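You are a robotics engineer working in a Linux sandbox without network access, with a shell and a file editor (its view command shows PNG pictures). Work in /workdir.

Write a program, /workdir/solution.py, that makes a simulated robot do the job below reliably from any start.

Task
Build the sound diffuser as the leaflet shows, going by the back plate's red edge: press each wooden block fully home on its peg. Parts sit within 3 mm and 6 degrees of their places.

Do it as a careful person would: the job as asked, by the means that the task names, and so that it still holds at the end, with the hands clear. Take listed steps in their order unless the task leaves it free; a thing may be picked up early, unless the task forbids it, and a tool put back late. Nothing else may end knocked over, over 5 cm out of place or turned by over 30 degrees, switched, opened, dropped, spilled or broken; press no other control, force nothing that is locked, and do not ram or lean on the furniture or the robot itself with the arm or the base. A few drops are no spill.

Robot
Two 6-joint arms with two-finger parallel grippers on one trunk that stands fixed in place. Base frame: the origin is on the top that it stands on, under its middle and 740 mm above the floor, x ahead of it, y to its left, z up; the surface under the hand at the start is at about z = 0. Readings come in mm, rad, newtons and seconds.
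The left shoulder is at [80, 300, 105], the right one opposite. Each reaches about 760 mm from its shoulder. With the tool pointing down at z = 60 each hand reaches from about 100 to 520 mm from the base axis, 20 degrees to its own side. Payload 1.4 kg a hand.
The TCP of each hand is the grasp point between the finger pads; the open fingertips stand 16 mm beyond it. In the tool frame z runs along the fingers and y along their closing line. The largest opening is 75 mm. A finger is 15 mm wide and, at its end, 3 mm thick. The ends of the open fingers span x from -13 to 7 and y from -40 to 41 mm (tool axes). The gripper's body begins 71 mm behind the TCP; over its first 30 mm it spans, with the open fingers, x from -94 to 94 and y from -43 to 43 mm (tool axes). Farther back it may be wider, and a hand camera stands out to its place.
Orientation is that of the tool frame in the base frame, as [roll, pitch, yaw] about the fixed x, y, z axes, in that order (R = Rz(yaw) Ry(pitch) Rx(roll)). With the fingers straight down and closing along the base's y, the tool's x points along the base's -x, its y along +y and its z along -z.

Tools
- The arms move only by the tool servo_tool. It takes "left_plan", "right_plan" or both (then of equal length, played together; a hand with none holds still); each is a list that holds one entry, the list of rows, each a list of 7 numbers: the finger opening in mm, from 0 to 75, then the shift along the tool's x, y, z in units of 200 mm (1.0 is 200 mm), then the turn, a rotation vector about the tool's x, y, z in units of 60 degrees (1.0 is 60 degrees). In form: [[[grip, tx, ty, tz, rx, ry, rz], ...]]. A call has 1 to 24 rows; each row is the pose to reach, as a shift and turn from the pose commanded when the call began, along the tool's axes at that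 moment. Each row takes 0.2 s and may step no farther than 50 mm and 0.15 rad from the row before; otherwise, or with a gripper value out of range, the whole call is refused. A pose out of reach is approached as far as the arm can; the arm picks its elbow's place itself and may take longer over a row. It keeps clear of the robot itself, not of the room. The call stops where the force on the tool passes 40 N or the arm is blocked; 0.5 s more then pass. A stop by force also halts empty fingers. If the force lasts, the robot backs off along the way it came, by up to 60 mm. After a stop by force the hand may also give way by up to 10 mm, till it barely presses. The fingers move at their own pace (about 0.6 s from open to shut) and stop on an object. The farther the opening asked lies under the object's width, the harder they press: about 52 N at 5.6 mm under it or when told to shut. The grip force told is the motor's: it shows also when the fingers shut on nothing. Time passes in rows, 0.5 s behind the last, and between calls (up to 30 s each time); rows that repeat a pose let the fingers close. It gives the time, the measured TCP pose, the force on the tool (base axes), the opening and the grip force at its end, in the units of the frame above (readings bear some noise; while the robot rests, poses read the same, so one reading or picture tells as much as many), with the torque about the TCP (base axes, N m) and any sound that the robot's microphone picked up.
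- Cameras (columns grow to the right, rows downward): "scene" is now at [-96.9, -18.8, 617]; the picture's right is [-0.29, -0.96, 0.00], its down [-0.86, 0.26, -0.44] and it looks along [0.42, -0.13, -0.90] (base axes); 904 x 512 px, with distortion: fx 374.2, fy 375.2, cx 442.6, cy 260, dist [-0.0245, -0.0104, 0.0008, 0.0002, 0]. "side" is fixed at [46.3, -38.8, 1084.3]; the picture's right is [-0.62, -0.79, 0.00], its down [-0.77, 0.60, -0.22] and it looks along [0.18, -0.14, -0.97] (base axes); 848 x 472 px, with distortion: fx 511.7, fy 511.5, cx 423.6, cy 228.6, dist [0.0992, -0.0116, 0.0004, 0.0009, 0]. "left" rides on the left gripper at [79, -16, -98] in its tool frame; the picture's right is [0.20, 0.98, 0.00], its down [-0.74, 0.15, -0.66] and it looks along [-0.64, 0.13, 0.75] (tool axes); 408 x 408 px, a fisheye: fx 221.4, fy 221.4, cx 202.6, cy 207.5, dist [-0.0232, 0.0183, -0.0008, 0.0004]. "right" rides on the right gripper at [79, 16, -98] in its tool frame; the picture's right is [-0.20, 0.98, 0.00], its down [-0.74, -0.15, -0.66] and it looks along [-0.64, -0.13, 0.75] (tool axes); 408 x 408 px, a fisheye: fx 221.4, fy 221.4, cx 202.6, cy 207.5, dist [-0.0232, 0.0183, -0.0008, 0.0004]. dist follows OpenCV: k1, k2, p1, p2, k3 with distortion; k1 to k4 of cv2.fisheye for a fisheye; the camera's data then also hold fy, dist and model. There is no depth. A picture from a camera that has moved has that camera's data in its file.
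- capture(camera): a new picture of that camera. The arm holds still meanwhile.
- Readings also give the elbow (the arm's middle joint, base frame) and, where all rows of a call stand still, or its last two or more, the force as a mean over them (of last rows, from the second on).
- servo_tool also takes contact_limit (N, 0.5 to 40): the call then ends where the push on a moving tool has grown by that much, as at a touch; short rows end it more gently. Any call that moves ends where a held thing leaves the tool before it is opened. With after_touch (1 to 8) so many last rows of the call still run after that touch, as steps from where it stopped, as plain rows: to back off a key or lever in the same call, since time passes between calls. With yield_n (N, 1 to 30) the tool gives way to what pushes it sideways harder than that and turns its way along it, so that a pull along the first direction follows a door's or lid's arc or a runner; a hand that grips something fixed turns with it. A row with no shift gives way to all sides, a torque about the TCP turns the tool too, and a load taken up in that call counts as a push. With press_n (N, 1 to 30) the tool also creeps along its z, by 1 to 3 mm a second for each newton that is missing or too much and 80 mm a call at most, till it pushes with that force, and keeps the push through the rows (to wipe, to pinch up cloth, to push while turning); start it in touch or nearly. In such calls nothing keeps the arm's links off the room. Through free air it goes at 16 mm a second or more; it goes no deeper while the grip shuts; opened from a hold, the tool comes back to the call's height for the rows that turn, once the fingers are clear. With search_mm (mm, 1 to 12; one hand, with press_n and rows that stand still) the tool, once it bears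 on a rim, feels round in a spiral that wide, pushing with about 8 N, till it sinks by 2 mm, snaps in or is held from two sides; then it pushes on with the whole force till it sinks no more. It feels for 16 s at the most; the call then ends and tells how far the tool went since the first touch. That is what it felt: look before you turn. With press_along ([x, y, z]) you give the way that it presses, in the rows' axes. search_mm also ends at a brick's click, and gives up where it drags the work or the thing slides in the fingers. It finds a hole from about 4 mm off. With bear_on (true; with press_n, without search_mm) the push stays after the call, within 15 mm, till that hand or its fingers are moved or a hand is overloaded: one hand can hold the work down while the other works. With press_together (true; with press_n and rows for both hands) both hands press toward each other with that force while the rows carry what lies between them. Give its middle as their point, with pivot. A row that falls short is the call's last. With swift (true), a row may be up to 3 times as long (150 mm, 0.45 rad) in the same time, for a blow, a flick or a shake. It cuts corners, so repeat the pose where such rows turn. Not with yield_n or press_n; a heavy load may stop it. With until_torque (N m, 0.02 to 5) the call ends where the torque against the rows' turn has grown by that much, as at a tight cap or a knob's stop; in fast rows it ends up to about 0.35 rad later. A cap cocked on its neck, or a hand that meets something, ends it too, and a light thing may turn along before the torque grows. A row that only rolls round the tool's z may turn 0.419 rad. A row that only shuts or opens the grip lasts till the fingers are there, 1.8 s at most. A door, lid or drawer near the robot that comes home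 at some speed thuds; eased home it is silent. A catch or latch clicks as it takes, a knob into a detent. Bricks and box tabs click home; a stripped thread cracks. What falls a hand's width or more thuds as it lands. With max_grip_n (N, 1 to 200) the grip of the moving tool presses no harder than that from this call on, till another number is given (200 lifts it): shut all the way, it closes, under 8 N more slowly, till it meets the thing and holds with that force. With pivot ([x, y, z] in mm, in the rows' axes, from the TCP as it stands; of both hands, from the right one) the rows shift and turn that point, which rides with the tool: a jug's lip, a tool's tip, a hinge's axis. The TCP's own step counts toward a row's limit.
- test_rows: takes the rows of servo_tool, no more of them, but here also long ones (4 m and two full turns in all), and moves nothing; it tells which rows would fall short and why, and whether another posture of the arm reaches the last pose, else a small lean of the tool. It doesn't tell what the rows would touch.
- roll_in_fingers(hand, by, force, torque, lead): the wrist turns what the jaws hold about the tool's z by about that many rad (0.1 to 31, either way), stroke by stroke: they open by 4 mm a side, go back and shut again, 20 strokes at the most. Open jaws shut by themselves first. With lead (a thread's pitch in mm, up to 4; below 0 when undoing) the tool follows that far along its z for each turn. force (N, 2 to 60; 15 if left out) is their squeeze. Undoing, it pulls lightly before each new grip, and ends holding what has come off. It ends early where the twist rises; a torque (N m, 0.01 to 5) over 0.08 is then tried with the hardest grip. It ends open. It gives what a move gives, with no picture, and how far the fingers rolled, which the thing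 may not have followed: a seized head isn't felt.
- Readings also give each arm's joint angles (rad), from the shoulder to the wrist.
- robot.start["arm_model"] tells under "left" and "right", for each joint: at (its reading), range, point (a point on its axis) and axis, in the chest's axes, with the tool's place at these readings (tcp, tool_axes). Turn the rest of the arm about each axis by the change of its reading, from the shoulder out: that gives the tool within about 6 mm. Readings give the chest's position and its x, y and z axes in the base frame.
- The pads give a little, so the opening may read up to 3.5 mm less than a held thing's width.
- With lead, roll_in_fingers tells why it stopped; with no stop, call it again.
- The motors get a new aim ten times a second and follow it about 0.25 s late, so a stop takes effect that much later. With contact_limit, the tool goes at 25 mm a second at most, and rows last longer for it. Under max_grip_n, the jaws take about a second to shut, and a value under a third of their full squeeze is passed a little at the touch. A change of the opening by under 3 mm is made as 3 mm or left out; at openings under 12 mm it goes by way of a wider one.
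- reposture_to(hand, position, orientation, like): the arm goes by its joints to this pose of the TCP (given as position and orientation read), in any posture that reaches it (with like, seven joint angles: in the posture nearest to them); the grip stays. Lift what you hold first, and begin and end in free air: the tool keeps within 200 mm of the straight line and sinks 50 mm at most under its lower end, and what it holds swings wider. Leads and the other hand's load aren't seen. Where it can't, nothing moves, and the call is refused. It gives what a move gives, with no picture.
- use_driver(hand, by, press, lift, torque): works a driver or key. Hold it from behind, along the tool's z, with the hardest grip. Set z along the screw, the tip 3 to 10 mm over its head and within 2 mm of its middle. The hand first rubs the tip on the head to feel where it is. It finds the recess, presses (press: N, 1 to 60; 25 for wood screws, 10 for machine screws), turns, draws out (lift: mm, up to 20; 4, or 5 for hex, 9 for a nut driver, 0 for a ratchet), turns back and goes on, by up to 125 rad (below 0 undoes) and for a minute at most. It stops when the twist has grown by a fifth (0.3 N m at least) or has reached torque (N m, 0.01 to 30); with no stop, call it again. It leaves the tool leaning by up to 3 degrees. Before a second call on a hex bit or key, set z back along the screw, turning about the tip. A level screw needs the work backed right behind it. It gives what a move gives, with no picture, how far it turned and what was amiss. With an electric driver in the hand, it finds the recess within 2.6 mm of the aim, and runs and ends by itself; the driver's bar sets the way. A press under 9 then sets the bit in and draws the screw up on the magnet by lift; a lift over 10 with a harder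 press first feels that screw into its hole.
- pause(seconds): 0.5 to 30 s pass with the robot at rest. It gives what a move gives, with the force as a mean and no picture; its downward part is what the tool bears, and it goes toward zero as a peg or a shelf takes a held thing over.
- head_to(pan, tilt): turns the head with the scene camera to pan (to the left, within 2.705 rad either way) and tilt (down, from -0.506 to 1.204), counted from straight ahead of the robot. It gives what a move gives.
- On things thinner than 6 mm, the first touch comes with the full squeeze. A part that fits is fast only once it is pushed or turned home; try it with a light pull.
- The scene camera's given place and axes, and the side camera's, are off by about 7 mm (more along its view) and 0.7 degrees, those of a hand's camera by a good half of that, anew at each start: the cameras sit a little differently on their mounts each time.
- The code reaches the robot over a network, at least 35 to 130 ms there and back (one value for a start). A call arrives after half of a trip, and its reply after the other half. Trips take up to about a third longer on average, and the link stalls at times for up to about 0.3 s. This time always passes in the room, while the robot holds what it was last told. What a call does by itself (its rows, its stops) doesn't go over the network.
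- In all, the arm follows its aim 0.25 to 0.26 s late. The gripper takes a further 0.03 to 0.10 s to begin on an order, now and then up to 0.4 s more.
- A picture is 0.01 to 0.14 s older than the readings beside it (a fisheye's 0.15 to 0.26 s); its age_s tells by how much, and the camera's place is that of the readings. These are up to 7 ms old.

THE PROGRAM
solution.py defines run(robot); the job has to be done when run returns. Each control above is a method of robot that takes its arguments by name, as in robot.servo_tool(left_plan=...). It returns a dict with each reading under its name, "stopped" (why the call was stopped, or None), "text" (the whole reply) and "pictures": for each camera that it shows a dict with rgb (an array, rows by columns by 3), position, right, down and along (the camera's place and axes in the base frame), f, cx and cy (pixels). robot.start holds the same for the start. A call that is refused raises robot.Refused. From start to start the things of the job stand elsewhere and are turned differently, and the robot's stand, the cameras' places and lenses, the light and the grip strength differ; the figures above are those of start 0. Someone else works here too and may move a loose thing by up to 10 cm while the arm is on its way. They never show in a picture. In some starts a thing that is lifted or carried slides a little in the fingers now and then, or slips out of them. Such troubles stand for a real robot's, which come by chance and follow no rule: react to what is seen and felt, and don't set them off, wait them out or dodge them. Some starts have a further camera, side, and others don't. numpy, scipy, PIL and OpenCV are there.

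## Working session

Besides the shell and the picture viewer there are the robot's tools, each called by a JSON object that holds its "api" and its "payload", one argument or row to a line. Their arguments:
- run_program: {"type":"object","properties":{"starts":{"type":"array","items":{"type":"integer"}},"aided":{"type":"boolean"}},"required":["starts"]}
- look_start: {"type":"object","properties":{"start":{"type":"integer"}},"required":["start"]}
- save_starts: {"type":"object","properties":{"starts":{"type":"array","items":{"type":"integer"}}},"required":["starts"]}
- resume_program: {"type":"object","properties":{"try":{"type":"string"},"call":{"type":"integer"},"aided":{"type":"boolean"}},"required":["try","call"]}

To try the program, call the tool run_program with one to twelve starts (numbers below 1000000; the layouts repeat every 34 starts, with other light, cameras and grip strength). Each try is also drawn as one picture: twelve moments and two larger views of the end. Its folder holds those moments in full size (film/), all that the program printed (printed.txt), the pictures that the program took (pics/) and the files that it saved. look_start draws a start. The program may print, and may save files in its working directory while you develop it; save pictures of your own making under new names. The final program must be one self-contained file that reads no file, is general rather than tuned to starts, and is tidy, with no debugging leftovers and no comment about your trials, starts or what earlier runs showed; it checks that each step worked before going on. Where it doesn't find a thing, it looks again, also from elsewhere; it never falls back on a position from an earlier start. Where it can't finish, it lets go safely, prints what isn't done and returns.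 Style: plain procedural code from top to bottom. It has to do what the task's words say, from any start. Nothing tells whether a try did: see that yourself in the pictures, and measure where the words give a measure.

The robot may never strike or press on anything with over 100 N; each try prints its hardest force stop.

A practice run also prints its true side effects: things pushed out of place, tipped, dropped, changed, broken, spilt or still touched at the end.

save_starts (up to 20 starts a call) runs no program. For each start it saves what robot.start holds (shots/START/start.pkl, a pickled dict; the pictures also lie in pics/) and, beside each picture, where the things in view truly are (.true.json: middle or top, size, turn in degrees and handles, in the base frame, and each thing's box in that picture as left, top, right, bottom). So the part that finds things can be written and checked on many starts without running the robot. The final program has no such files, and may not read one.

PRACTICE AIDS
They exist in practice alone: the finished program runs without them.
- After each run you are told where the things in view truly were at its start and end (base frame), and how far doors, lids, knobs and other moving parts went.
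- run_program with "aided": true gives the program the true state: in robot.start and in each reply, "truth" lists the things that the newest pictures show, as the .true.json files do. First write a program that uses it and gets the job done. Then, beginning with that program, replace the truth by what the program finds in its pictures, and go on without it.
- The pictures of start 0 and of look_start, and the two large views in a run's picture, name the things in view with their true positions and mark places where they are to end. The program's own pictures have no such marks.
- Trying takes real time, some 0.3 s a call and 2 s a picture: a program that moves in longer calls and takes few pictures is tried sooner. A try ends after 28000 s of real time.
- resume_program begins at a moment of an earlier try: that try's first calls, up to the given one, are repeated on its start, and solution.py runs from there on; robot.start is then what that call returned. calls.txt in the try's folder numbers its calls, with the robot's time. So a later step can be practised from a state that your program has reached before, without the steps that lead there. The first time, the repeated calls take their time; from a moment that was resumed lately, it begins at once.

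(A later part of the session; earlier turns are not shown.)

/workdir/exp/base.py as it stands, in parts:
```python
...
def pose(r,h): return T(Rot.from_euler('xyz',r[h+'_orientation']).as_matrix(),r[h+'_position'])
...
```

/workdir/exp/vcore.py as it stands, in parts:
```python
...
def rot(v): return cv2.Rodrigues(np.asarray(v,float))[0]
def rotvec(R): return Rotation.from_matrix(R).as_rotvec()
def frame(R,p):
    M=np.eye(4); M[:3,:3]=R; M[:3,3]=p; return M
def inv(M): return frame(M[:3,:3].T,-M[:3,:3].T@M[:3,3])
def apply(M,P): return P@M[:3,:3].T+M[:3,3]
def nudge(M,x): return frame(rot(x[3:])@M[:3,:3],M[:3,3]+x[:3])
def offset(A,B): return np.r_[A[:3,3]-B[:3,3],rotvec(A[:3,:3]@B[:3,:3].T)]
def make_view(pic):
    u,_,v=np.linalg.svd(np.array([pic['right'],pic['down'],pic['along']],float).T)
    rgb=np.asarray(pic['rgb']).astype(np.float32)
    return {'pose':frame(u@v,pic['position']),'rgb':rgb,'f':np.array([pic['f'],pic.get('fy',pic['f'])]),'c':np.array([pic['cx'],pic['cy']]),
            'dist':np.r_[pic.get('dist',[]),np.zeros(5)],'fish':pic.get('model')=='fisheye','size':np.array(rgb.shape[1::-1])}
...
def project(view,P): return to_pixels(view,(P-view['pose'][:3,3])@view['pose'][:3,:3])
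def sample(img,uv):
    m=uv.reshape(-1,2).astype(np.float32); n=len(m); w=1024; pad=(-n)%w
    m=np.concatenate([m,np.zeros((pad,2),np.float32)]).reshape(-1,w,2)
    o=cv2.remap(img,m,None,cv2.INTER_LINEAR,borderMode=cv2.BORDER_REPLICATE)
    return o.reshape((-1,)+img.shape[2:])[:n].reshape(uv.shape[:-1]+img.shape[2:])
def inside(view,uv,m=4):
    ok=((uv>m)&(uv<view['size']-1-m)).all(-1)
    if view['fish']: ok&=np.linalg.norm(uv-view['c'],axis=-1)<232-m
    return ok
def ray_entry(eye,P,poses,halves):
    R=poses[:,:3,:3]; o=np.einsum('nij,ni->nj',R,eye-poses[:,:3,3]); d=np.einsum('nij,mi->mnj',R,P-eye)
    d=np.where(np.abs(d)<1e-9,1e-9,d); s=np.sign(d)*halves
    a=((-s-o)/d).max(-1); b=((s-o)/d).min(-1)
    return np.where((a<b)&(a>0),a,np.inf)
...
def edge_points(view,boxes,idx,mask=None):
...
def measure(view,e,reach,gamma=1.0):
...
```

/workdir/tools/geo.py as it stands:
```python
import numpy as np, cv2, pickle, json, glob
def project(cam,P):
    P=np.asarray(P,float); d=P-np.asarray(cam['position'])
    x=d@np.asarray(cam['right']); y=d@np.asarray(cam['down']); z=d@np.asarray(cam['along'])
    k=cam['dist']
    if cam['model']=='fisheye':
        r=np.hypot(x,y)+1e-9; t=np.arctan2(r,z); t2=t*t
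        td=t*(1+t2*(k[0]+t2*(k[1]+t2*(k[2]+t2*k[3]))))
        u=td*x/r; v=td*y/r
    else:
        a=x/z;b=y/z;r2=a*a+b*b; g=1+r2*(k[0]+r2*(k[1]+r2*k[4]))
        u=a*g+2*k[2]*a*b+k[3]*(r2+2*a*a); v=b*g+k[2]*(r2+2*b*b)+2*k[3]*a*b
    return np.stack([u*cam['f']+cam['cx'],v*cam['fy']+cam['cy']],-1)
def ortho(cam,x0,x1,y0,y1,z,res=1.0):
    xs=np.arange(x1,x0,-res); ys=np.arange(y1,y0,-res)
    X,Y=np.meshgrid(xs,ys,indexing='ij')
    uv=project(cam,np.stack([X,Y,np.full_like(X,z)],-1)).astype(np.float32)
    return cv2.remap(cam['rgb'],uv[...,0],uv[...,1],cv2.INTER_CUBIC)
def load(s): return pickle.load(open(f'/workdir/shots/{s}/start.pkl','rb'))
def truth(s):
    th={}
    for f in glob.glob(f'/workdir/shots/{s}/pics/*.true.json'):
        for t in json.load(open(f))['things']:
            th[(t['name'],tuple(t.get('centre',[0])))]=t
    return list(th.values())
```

View /workdir/v/a.png

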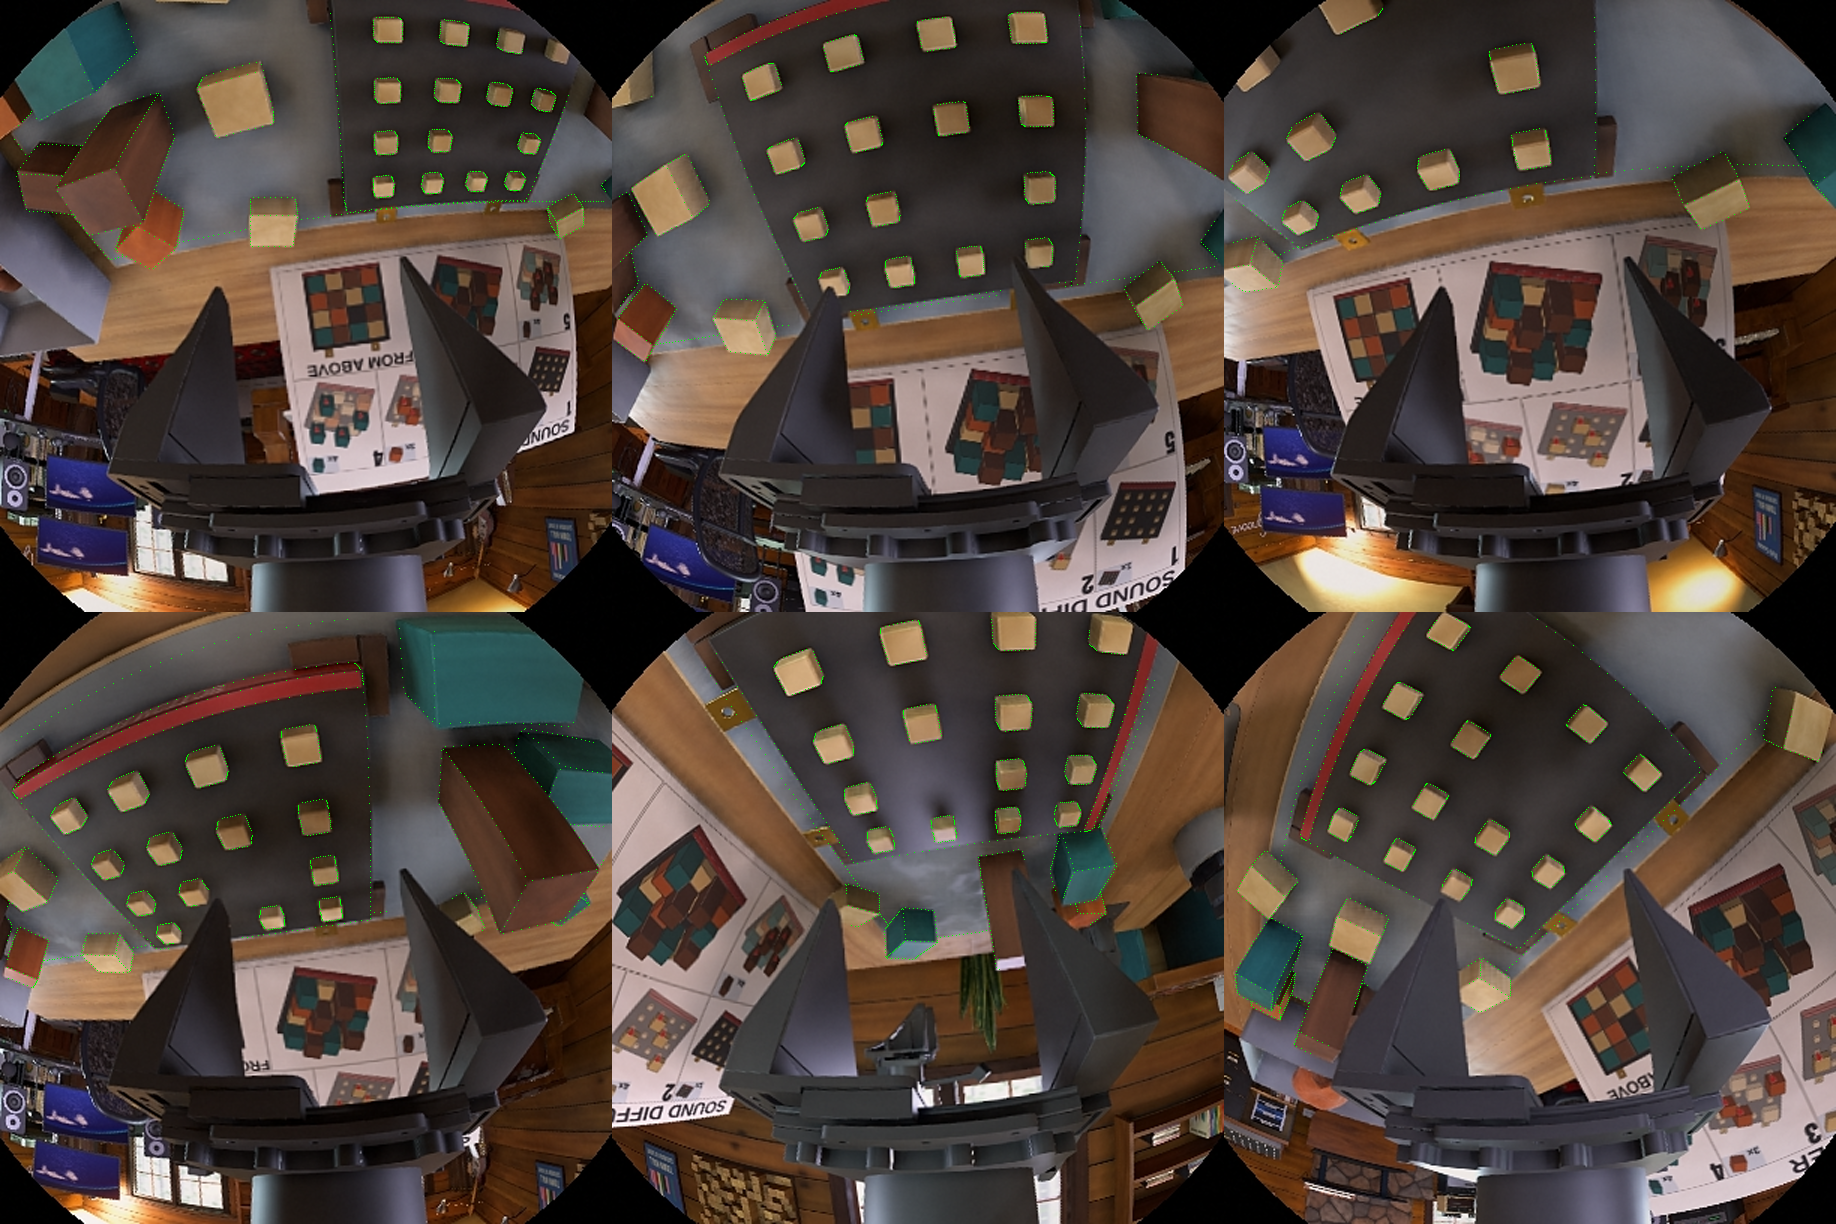

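```bash
cd /workdir; cat > exp/kin.py <<'E'
BASE={'left':np.array([60.,300,0]),'right':np.array([60.,-300,0])}
SH_R,SH_Z,L1,L2,BEND,L3=20.0,105.0,264.0,252.24,0.2402,74.0
WRIST=np.array([-44.5,0,-166.1])
LIM=np.array([[-2.5,2.5],[-1.536,2.059],[0.035,3.054],[-1.536,1.536],[-1.536,1.536],[-2.059,2.059]])
def fk(hand,q,full=False):
    q=np.asarray(q,float); c,s=np.cos(q[...,0,None]),np.sin(q[...,0,None])
    X,Y,Z=np.eye(3); r=c*X+s*Y; n=c*Y-s*X
    ray=lambda a:np.sin(a)[...,None]*r+np.cos(a)[...,None]*Z
    a=q[...,1]+q[...,2]; sh=BASE[hand]+SH_R*r+SH_Z*Z; el=sh+L1*ray(q[...,1]); j4=el+L2*ray(a-BEND)
    d=ray(a+q[...,3]); W=j4+L3*d; x0=np.cross(n,d)
    c,s=np.cos(q[...,4,None]),np.sin(q[...,4,None]); z=c*d+s*n; y0=c*n-s*d
    c,s=np.cos(q[...,5,None]),np.sin(q[...,5,None]); x=c*x0+s*y0; y=c*y0-s*x0
    M=np.zeros(q.shape[:-1]+(4,4)); M[...,3,3]=1; M[...,:3,:3]=np.stack([x,y,z],-1); M[...,:3,3]=W-M[...,:3,:3]@WRIST
    return (M,sh,el,j4,W,x0,n) if full else M
def ik(hand,M):
    R=M[...,:3,:3]; W=M[...,:3,3]+R@WRIST-BASE[hand]; q1=np.arctan2(W[...,1],W[...,0]); c,s=np.cos(q1),np.sin(q1)
    z=R[...,2]; x=R[...,0]; y=R[...,1]
    zr=z[...,0]*c+z[...,1]*s; zn=z[...,1]*c-z[...,0]*s
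    a=np.arctan2(zr,z[...,2])%(2*np.pi); q5=np.arcsin(np.clip(zn,-1,1))
    x0=np.stack([np.cos(a)*c,np.cos(a)*s,-np.sin(a)],-1); q6=np.arctan2(-(y*x0).sum(-1),(x*x0).sum(-1))
    u=np.hypot(W[...,0],W[...,1])-L3*np.sin(a)-SH_R; v=W[...,2]-L3*np.cos(a)-SH_Z
    k=(u*u+v*v-L1*L1-L2*L2)/(2*L1*L2); e=np.arccos(np.clip(k,-1,1))
    q2=np.arctan2(u,v)-np.arctan2(L2*np.sin(e),L1+L2*np.cos(e)); q3=np.where(np.abs(k)<1,e+BEND,-9)
    return np.stack([q1,q2,q3,a-q2-q3,q5,q6],-1)
def joints(r,hand):
    q=np.array(r[hand+'_joint angles'])[[0,1,3,4,5,6]]; q[4]-=np.pi/2
    return q*([1,1,1,1,1,1] if hand=='right' else [-1,1,1,1,-1,-1])
E
cat > /tmp/k.py <<'E'
import sys; sys.path.insert(0,'exp')
from vcore import *
from base import pose
import pickle
exec(open('exp/kin.py').read())
np.set_printoptions(suppress=True,linewidth=200)
L=pickle.load(open('runs/004_start0/log.pkl','rb'))
for e in [e for e in L if 'right_position' in e][:18:2]:
    for h in ('right',):
        M=pose(e,h); q=ik(h,M); print(h,np.round(q,3),np.round(q-joints(e,h),4),np.abs(fk(h,q)-M).max().round(6))
print(np.round(ik('left',pose(L[0],'left')),3),joints(L[0],'left'))
prev=None
for i,C in pickle.load(open('/tmp/fit.pkl','rb')):
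    k=max(k for k in range(i) if 'right_position' in L[k]); tool=pose(L[k],'right'); C0=make_view(L[i]['pictures']['right'])['pose']
    true=C@inv(C0)@tool; q=ik('right',tool)
    print(L[i]['tag'],'dq',np.round(np.degrees(ik('right',true)-q),2),'cmd-q',np.round(np.degrees(ik('right',L[k]['cmd']['right'])-q),2),'moved',None if prev is None else np.round(np.degrees(q-prev)).astype(int)); prev=q
print(np.round(inv(tool)@C0,4))
E
python3 /tmp/k.py
```

```text
right [-1.029  0.037  1.793  1.323 -0.008 -1.02 ] [-0.0005  0.0018 -0.0011  0.0004 -0.0184  0.0012] 0.0
right [-0.862 -0.134  1.779  1.399  0.112 -0.865] [ 0.0023  0.0005 -0.001  -0.001   0.2257  0.0023] 0.0
right [ 0.418  0.273  1.422  1.439 -0.015  0.406] [-0.0005  0.0007 -0.0004 -0.0015 -0.0295 -0.0011] 0.0
right [ 0.547 -0.128  2.037  0.801 -0.243  0.485] [-0.0006  0.0009 -0.0017 -0.0017 -0.4852 -0.    ] 0.0
right [ 0.426 -0.532  2.297  0.872 -0.216  0.38 ] [-0.0026  0.0004 -0.0017 -0.0013 -0.4347 -0.0035] 0.0
right [ 0.604  0.196  1.673  1.263 -0.009 -0.952] [ 0.0002  0.0014  0.001  -0.0009 -0.0181  0.0005] 0.0
right [ 0.42  -0.157  1.986  0.834  0.194 -0.333] [ 0.0014  0.0021 -0.0023  0.0005  0.3875  0.0018] 0.0
right [0.187 0.145 1.717 1.164 0.488 0.227] [ 0.0003  0.0024 -0.0019 -0.0019  0.9771 -0.0002] 0.0
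right [ 0.476 -0.455  2.133  0.682 -0.187  0.501] [-0.0001  0.0012 -0.0018 -0.0015 -0.3744 -0.0004] 0.0
[-0.009  0.433  1.329  1.384 -0.011 -0.014] [-0.009       0.431       1.33        1.384       0.01079633 -0.014     ]
0 dq [-0.91 -2.25  2.03 -1.1   1.86 -3.32] cmd-q [ 0.07  0.72 -1.43 -0.79 -0.98  1.13] moved None
1 dq [-0.03 -2.3   3.49 -3.48  0.25 -1.51] cmd-q [ 0.02  0.65 -1.19  1.03  0.87  0.74] moved [ 24  30 -22   9  -2  24]
2 dq [-0.01 -1.84  2.4  -1.32  0.29 -0.82] cmd-q [ 0.04  0.34  0.38 -0.77  0.83  0.3 ] moved [ 0  0  8 -7  0  0]
3 dq [ 0.09 -1.59  1.8  -0.33  0.83 -1.07] cmd-q [ 0.47 -1.    0.76 -1.19 -1.37  0.48] moved [  7 -23  27 -29 -13   4]
4 dq [ 0.1  -1.66  2.53 -2.19  0.28 -1.25] cmd-q [ 0.27  0.73 -1.15  0.06 -1.03  0.56] moved [  4  15 -15   0  -2   4]
5 dq [ 0.4  -1.97  1.39 -1.45 -0.05 -0.35] cmd-q [-0.19 -0.55  0.8   0.87  0.56 -0.5 ] moved [-11 -38  30   4   4 -10]
6 dq [ 0.45 -1.44  2.17 -2.81 -0.18 -1.3 ] cmd-q [ 0.03  0.53 -1.1   1.02  0.71  0.69] moved [ 21  29 -23  11   1  22]
7 dq [ 0.44 -0.98  1.72 -2.38  0.25  1.02] cmd-q [-0.27  0.8  -1.17  0.9   0.51 -1.08] moved [-10  12 -13  11  11 -98]
8 dq [ 0.49 -1.02  1.34 -1.57 -1.14 -0.17] cmd-q [-0.36 -0.86  0.56 -0.54  1.4  -0.75] moved [-15 -10   7  -7  27 -12]
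9 dq [-0.   -1.24  1.5  -1.24  0.94 -2.46] cmd-q [ 0.38 -0.9   0.76 -0.85 -1.    1.12] moved [  4 -10  11 -18 -16  48]
10 dq [ 0.41 -2.14  2.79 -2.83  0.25 -1.87] cmd-q [-0.38  0.86 -1.44  0.98  0.89  1.15] moved [ -4  19 -20  29 -12  83]
11 dq [ 0.15 -1.96  2.52 -2.39 -0.58  0.51] cmd-q [-0.47  0.49  0.75 -0.52  1.49 -1.18] moved [ -9  -1   5 -10  29 -51]
12 dq [-0.07 -1.78  2.88 -3.16  1.67 -1.25] cmd-q [  4.75   8.97  -9.3   10.99 -10.97   8.14] moved [ 20  14 -20  20 -41  18]
13 dq [ 0.68 -1.87  1.56  0.4  -0.28 -0.91] cmd-q [ 10.     7.26  -6.93   5.89 -14.62  -0.4 ] moved [ -3 -48  44 -48   2  -2]
14 dq [ 0.24 -1.92  2.85 -3.19 -0.18 -0.45] cmd-q [  5.23   5.09  -8.04   8.07 -11.79   4.42] moved [ -8  37 -24  27  23  -9]
[[ -0.2017  -0.7406  -0.641   78.1745]
 [  0.9794  -0.1527  -0.1318  16.05  ]
 [ -0.0002  -0.6544   0.7561 -98.6606]
 [  0.       0.       0.       1.    ]]
```

```bash
cd /workdir; cat > /tmp/k.py <<'E'
import sys; sys.path.insert(0,'exp')
from vcore import *
from base import pose
import pickle
from scipy.optimize import least_squares
exec(open('exp/kin.py').read())
np.set_printoptions(suppress=True,linewidth=200)
L=pickle.load(open('runs/004_start0/log.pkl','rb'))
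E=[e for e in L if 'right_position' in e][:20]
Q=np.array([joints(e,'right')*[1,1,1,1,-1,1] for e in E]); P=np.array([pose(e,'right') for e in E])
def res(x):
    global L1,L2,BEND,L3,WRIST,SH_Z
    L1,L2,BEND,L3,SH_Z=x[:5]; WRIST=np.array([x[5],x[6],x[7]]); BASE['right']=np.array([x[8],x[9],0])
    M=fk('right',Q); return np.r_[(M[:,:3,3]-P[:,:3,3]).ravel(),(x-x0)*[.3,.3,100,.3,.3,.3,.3,.3,.3,.3]]
x0=np.array([264,252.24,.2402,74,105,-44.5,0,-166.1,60,-300]); r=least_squares(res,x0); print(r.x,np.abs(r.fun).max(),r.fun.std())
print(np.round([offset(a,b)[3:] for a,b in zip(fk('right',Q),P)],4).std(0))
m=L[0]['arm_model']['right']
for k in ('point',):
    p=np.array(m[k]); print(np.linalg.norm(np.diff(p,axis=0),axis=1))
print([ (e['chest position'],e['chest axes']) for e in E[:5]])
E
python3 /tmp/k.py
cat > /tmp/z.py <<'E'
import sys; sys.path.insert(0,'exp')
from vcore import *
import pickle
L=pickle.load(open('runs/004_start0/log.pkl','rb'))
v=make_view(L[6]['pictures']['scene'])
xs=np.arange(650,-50,-.8); ys=np.arange(450,-900,-.8); X,Y=np.meshgrid(xs,ys,indexing='ij')
im=sample(v['rgb'],project(v,np.stack([X,Y,X*0+12],-1)))[...,::-1].astype(np.uint8).copy()
for x in range(0,650,50): cv2.putText(im,str(x),(0,int((650-x)/.8)),0,.4,(0,255,0)); im[int((650-x)/.8),::6]=(0,255,0)
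for y in range(-850,450,50): cv2.putText(im,str(y),(int((450-y)/.8),10),0,.4,(0,255,0)); im[::6,int((450-y)/.8)]=(0,255,0)
cv2.imwrite('v/a.png',im)
E
python3 /tmp/z.py
```

```text
[ 263.87524069  252.27372479    0.24044817   74.12602364  105.25750357  -43.86357827   -0.05973901 -166.47601213   59.76015994 -300.16257355] 0.6313960593319763 0.216569323776823
[0.00111777 0.00152591 0.00091165]
[ 45.51164686   0.         264.06485946 252.25201684  83.91585071  52.95139281]
[([0.1, -0.1, 105.1], [[1.0, 0.0, 0.0], [0.0, 1.0, 0.0], [0.0, 0.0, 1.0]]), ([0.1, -0.1, 105.1], [[1.0, 0.0, 0.0], [0.0, 1.0, 0.0], [0.0, 0.0, 1.0]]), ([0.1, -0.1, 105.1], [[1.0, 0.0, 0.0], [0.0, 1.0, 0.0], [0.0, 0.0, 1.0]]), ([0.1, -0.1, 105.1], [[1.0, 0.0, 0.0], [0.0, 1.0, 0.0], [0.0, 0.0, 1.0]]), ([0.1, -0.1, 105.1], [[1.0, 0.0, 0.0], [0.0, 1.0, 0.0], [0.0, 0.0, 1.0]])]
```

View /workdir/v/a.png

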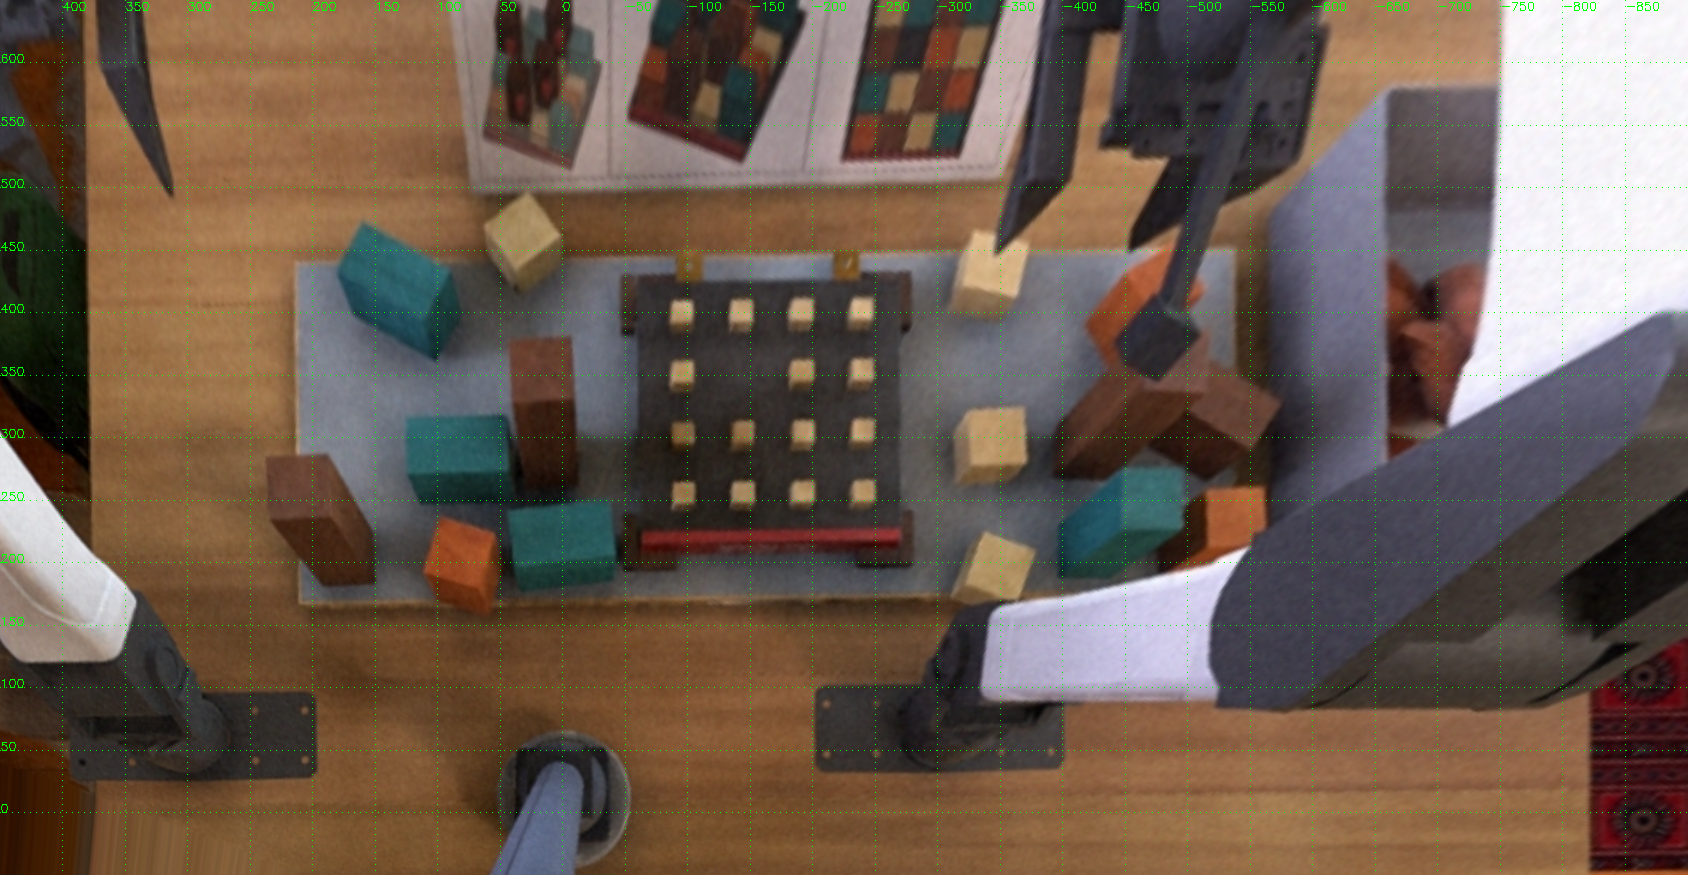

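```bash
cd /workdir; cat >> exp/vcore.py <<'E'
CELLS=[(r,c) for r in range(4) for c in range(4) if (r,c)!=(1,1)]
GRID=np.array([(1.5-r,1.5-c) for r,c in CELLS])*45
def find_plate(view):
    xs=np.arange(-50,750,2.); ys=np.arange(-800,800,2.); X,Y=np.meshgrid(xs,ys,indexing='ij')
    uv=project(view,np.stack([X,Y,X*0+36],-1)); img=np.log(sample(view['rgb'],uv)+8)
    lum=cv2.GaussianBlur(img[...,:2].mean(-1),(0,0),1.2)
    ring=np.zeros((23,23),np.uint8); cv2.circle(ring,(11,11),10,1,1)
    peg=cv2.GaussianBlur(np.clip(lum-cv2.dilate(lum,ring),0,0.6)*inside(view,uv),(0,0),1).astype(np.float32)
    red=cv2.GaussianBlur(np.clip(img[...,0]-img[...,1]-0.6,0,0.5),(0,0),1.5)
    best=(0,None)
    for yaw in np.radians(np.arange(0,360,3)):
        R=rot([0,0,yaw]); s=0
        for m,pts in((peg,GRID),(red,[(-101,y) for y in(-75,-25,25,75)])):
            for dx,dy in np.round(pts@R[:2,:2].T/2).astype(int): s=s+m[70+dx:len(xs)-70+dx,70+dy:len(ys)-70+dy]
        i,j=np.unravel_index(s.argmax(),s.shape)
        if s[i,j]>best[0]: best=(s[i,j],frame(R,[xs[i+70],ys[j+70],0]))
    return best
E
cat > tools/col.py <<'E'
import sys; sys.path.insert(0,'tools'); sys.path.insert(0,'exp')
import pickle,os,time
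from vcore import *
from geo import load,truth
from scipy.optimize import least_squares
def tpose(t):
    R=rot([0,0,np.radians(t['yaw'])])
    if t['tilt']>45: R=R@rot([0,np.pi/2,0])
    return frame(R,t['centre'])
out=[]
for s in sorted(int(x) for x in os.listdir('shots')):
    if not os.path.exists(f'shots/{s}/start.pkl'): continue
    d=load(s); tr=[t for t in truth(s) if 'block' in t['name']]; cy={11:-60,22:-110,27:-110}.get(s,-160)
    B=[]
    def box(lo,hi,**k): lo=np.array(lo);hi=np.array(hi); B.append(dict(pose=frame(np.eye(3),(lo+hi)/2+[295,cy,0]),half=(hi-lo)/2,**k))
    for a,b in GRID: box([a-7.7,b-7.7,30.7],[a+7.7,b+7.7,41],crease=False,kind='peg')
    box([-91,-99,12],[99,99,30.7],kind='plate'); box([-99,-99,12],[-91,99,30.7],kind='red'); box([-135,-370,0],[135,370,12],kind='board')
    for t in tr: B.append(dict(pose=tpose(t),half=np.array(t['size'])/2,kind=t['name'].split()[0]))
    for cam in ('scene','side'):
        v=make_view(d['pictures'][cam]); t0=time.time(); sc,P=find_plate(v); t0=time.time()-t0
        if cam=='scene': print(s,round(sc,1),P[:2,3]-[295,cy],np.degrees(rotvec(P[:3,:3])[2]).round(),round(t0,2))
        if np.linalg.norm(P[:2,3]-[295,cy])>35: continue
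        v['pose']=frame(np.eye(3),[295,cy,0])@inv(frame(np.eye(3),P[:3,3]))@v['pose']; G=v['pose'].copy()
        for reach in (4,3,2,1.5):
            e=edge_points(v,B,[i for i in range(len(B)) if i not in(15,16,17)]); off,st=measure(v,e,reach); ok=e['ok']&(st>0.04)
            m=(e['uv']+e['n']*off[...,None])[ok]
            r=least_squares(lambda x:np.r_[((project(dict(v,pose=nudge(v['pose'],x)),e['P'][ok])-m)*e['n'][ok]).sum(1)],np.zeros(6),loss='cauchy',f_scale=.5,x_scale=[1,1,1,.002,.002,.002]); v['pose']=nudge(v['pose'],r.x)
        xs=np.arange(0,v['size'][0],2); ys=np.arange(0,v['size'][1],2)
        # face samples
        poses=np.array([b['pose'] for b in B]); halves=np.array([b['half'] for b in B]); eye=v['pose'][:3,3]; rng=np.random.default_rng(0)
        S={}
        for i,b in enumerate(B):
            n={'board':1500,'plate':200,'peg':5}.get(b['kind'],60)
            for ax in range(3):
                c=(eye-b['pose'][:3,3])@b['pose'][:3,:3]; sg=np.sign(c[ax])
                if (abs(c[ax])-b['half'][ax])/np.linalg.norm(c)<0.25 or (ax<2 and b['kind'] in('board','plate','peg','red')): continue
                p=rng.uniform(-1,1,(n,3))*np.maximum(b['half']-5,0.5); p[:,ax]=sg*b['half'][ax]; Pw=apply(b['pose'],p)
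                e=ray_entry(eye,Pw,poses,halves+2.5*(halves.max(1)<60)[:,None]); e[:,i]=np.inf; uv=project(v,Pw); ok=(e.min(1)>0.999)&inside(v,uv)
                top=abs(b['pose'][2,ax])>0.7
                if ok.sum()>3: S.setdefault((b['kind'],top),[]).append(sample(v['rgb'],uv[ok]) if b['kind']=='board' else np.median(sample(v['rgb'],uv[ok]),0)[None])
        Pw=np.c_[rng.uniform(110,150,200),rng.uniform(-200,150,200),np.zeros(200)]; S[('table',True)]=[sample(v['rgb'],project(v,Pw))[:12]]
        out.append((s,cam,{k:np.concatenate(x) for k,x in S.items()},v['pose']))
pickle.dump(out,open('/tmp/col.pkl','wb'))
E
python3 tools/col.py | column -c 200
cat > /tmp/p.py <<'E'
import pickle,numpy as np,cv2
out=pickle.load(open('/tmp/col.pkl','rb'))
C={'beige':(120,220,240),'orange':(0,120,255),'teal':(160,160,0),'brown':(40,60,130),'peg':(255,255,255),'plate':(90,90,90),'red':(0,0,255),'table':(0,200,0),'board':(255,120,120)}
im=np.zeros((900,1800,3),np.uint8)
W=[]
for s,cam,S,_ in out:
    w=np.median(np.log(S[('board',True)]+4),0); W.append(np.exp(w))
    for (k,top),x in S.items():
        l=np.log(x[:40]+4)-w
        for p in l:
            a=p[0]-p[1]; b=p[1]-p[2]; L=p.mean()
            cv2.circle(im,(int(450+a*280),int(650-b*450)),2 if top else 1,C[k],-1)
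            cv2.circle(im,(int(1300+a*280),int(350-L*300)),2 if top else 1,C[k],-1)
for a in np.arange(-1.5,1.6,.5):
    cv2.putText(im,'%.1f'%a,(int(450+a*280),890),0,.4,(255,255,255));cv2.putText(im,'%.1f'%a,(int(1300+a*280),890),0,.4,(255,255,255)); cv2.putText(im,'%.1f'%a,(0,int(650-a*450)),0,.4,(255,255,255)); cv2.putText(im,'%.1f'%a,(900,int(350-a*300)),0,.4,(255,255,255))
cv2.imwrite('v/a.png',im); print(np.percentile(W,[0,10,50,90,100],axis=0).round())
E
python3 /tmp/p.py
```

```text
[[ 76.  77.  76.]
 [ 94.  92.  93.]
 [108. 105. 107.]
 [131. 126. 134.]
 [190. 182. 181.]]bash: column: command not found
Exception ignored on flushing sys.stdout:
BrokenPipeError: [Errno 32] Broken pipe
```

View /workdir/v/a.png

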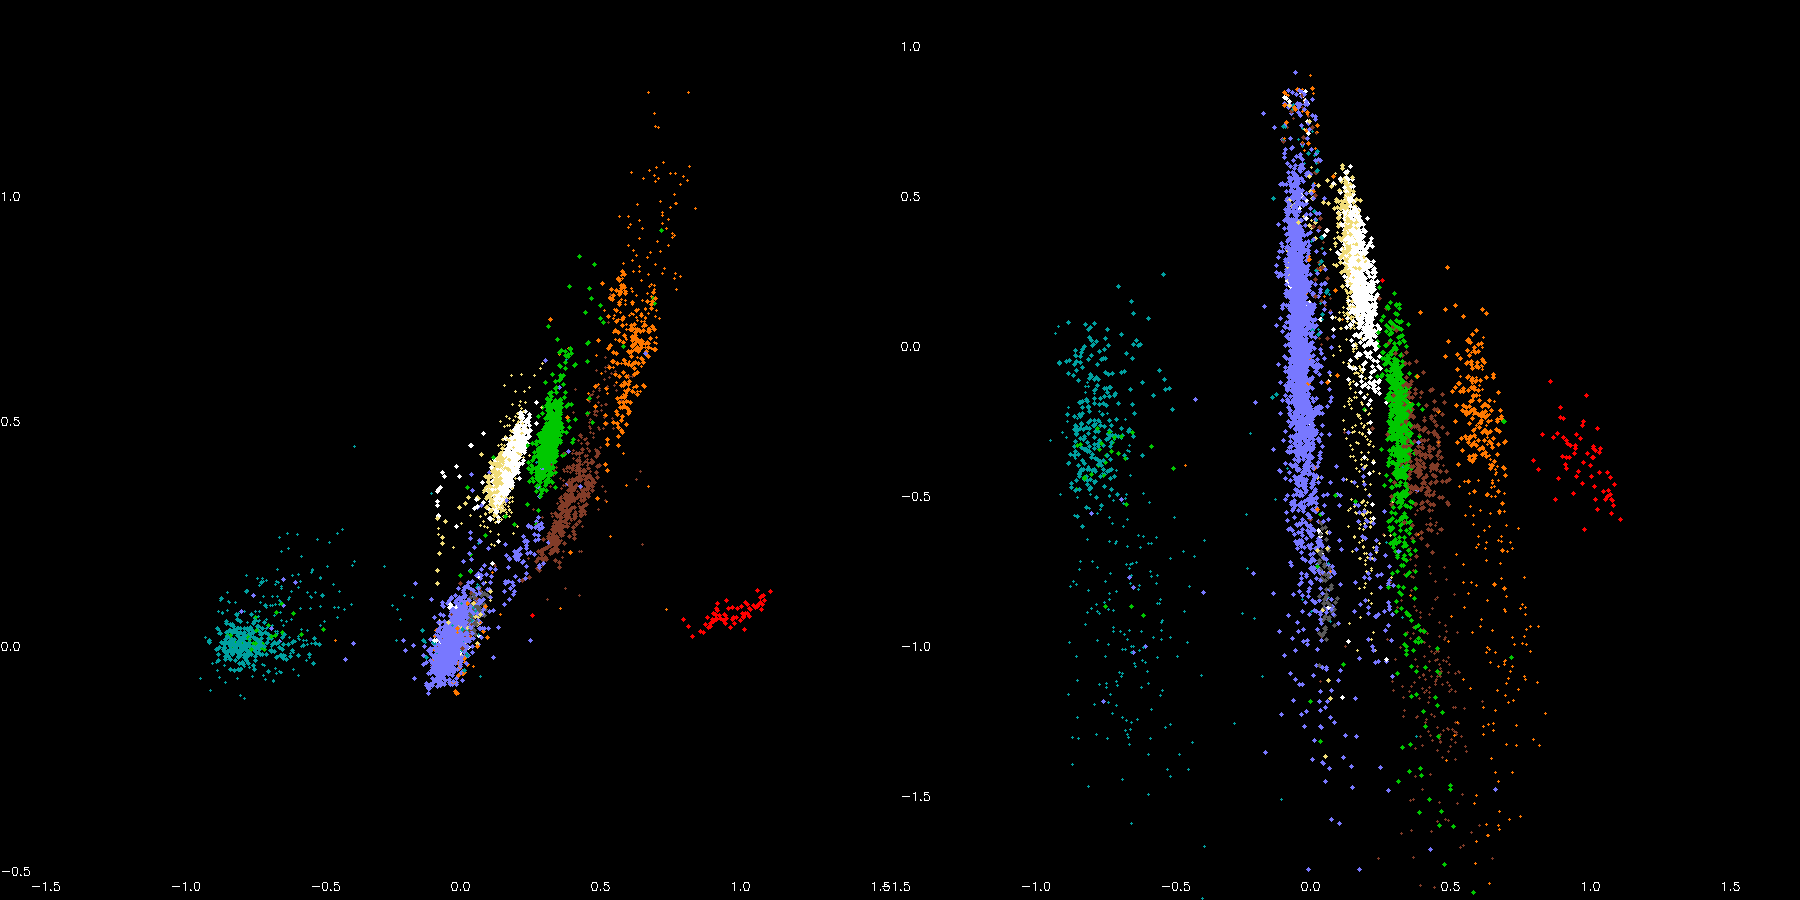

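```bash
cd /workdir; cat > /tmp/z.py <<'E'
import sys; sys.path.insert(0,'tools'); sys.path.insert(0,'exp')
from geo import *
from vcore import *
from base import pose
import os
rows=[]
for cam in ('left','right'):
    ims=[]
    for s in (0,1,2,3,5,6):
        d=load(s); c=d['pictures'][cam]; v=make_view(c); v['pose']=inv(pose(d,cam))@v['pose']
        print(cam,s,c['f'],c['fy'],c['cx'],c['cy'],c['dist'],c['rgb'].shape,v['pose'][:3,3].round(1),v['pose'][:3,2].round(3))
        im=cv2.resize(np.clip(255*(c['rgb'][130:400,40:370,::-1]/255.)**0.7,0,255).astype(np.uint8),None,fx=2,fy=2,interpolation=cv2.INTER_CUBIC)
        for p in project(v,np.array([[0,37.5,16],[0,-37.5,16],[0,37.5,0],[0,-37.5,0.]])): cv2.circle(im,(int((p[0]-40+.5)*2),int((p[1]-130+.5)*2)),2,(0,255,0),-1)
        ims.append(im)
    rows+=[np.hstack(ims[:3]),np.hstack(ims[3:])]
cv2.imwrite('v/a.png',np.vstack(rows[1:]))
E
python3 /tmp/z.py
```

```text
left 0 221.4 221.4 202.6 207.5 [-0.0232  0.0183 -0.0008  0.0004] (408, 408, 3) [ 79.6 -16.3 -98.1] [-0.643  0.135  0.754]
left 1 221.4 221.4 202.6 207.5 [-0.0232  0.0183 -0.0008  0.0004] (408, 408, 3) [ 79.8 -15.4 -98.4] [-0.643  0.134  0.754]
left 2 221.4 221.4 202.6 207.5 [-0.0232  0.0183 -0.0008  0.0004] (408, 408, 3) [ 77.4 -16.7 -98.5] [-0.644  0.132  0.754]
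left 3 221.4 221.4 202.6 207.5 [-0.0232  0.0183 -0.0008  0.0004] (408, 408, 3) [ 77.3 -16.2 -98.7] [-0.643  0.133  0.754]
left 5 221.4 221.4 202.6 207.5 [-0.0232  0.0183 -0.0008  0.0004] (408, 408, 3) [ 77.9 -17.3 -98.1] [-0.644  0.133  0.753]
left 6 221.4 221.4 202.6 207.5 [-0.0232  0.0183 -0.0008  0.0004] (408, 408, 3) [ 79.6 -15.5 -98.4] [-0.642  0.132  0.755]
right 0 221.4 221.4 202.6 207.5 [-0.0232  0.0183 -0.0008  0.0004] (408, 408, 3) [ 78.5  16.6 -98.3] [-0.641 -0.133  0.756]
right 1 221.4 221.4 202.6 207.5 [-0.0232  0.0183 -0.0008  0.0004] (408, 408, 3) [ 78.8  16.1 -98.4] [-0.642 -0.133  0.755]
right 2 221.4 221.4 202.6 207.5 [-0.0232  0.0183 -0.0008  0.0004] (408, 408, 3) [ 78.7  16.4 -98.1] [-0.643 -0.133  0.754]
right 3 221.4 221.4 202.6 207.5 [-0.0232  0.0183 -0.0008  0.0004] (408, 408, 3) [ 78.8  16.6 -98.2] [-0.642 -0.134  0.755]
right 5 221.4 221.4 202.6 207.5 [-0.0232  0.0183 -0.0008  0.0004] (408, 408, 3) [ 78.6  16.7 -98.1] [-0.643 -0.134  0.754]
right 6 221.4 221.4 202.6 207.5 [-0.0232  0.0183 -0.0008  0.0004] (408, 408, 3) [ 78.7  16.  -98. ] [-0.642 -0.134  0.755]
```

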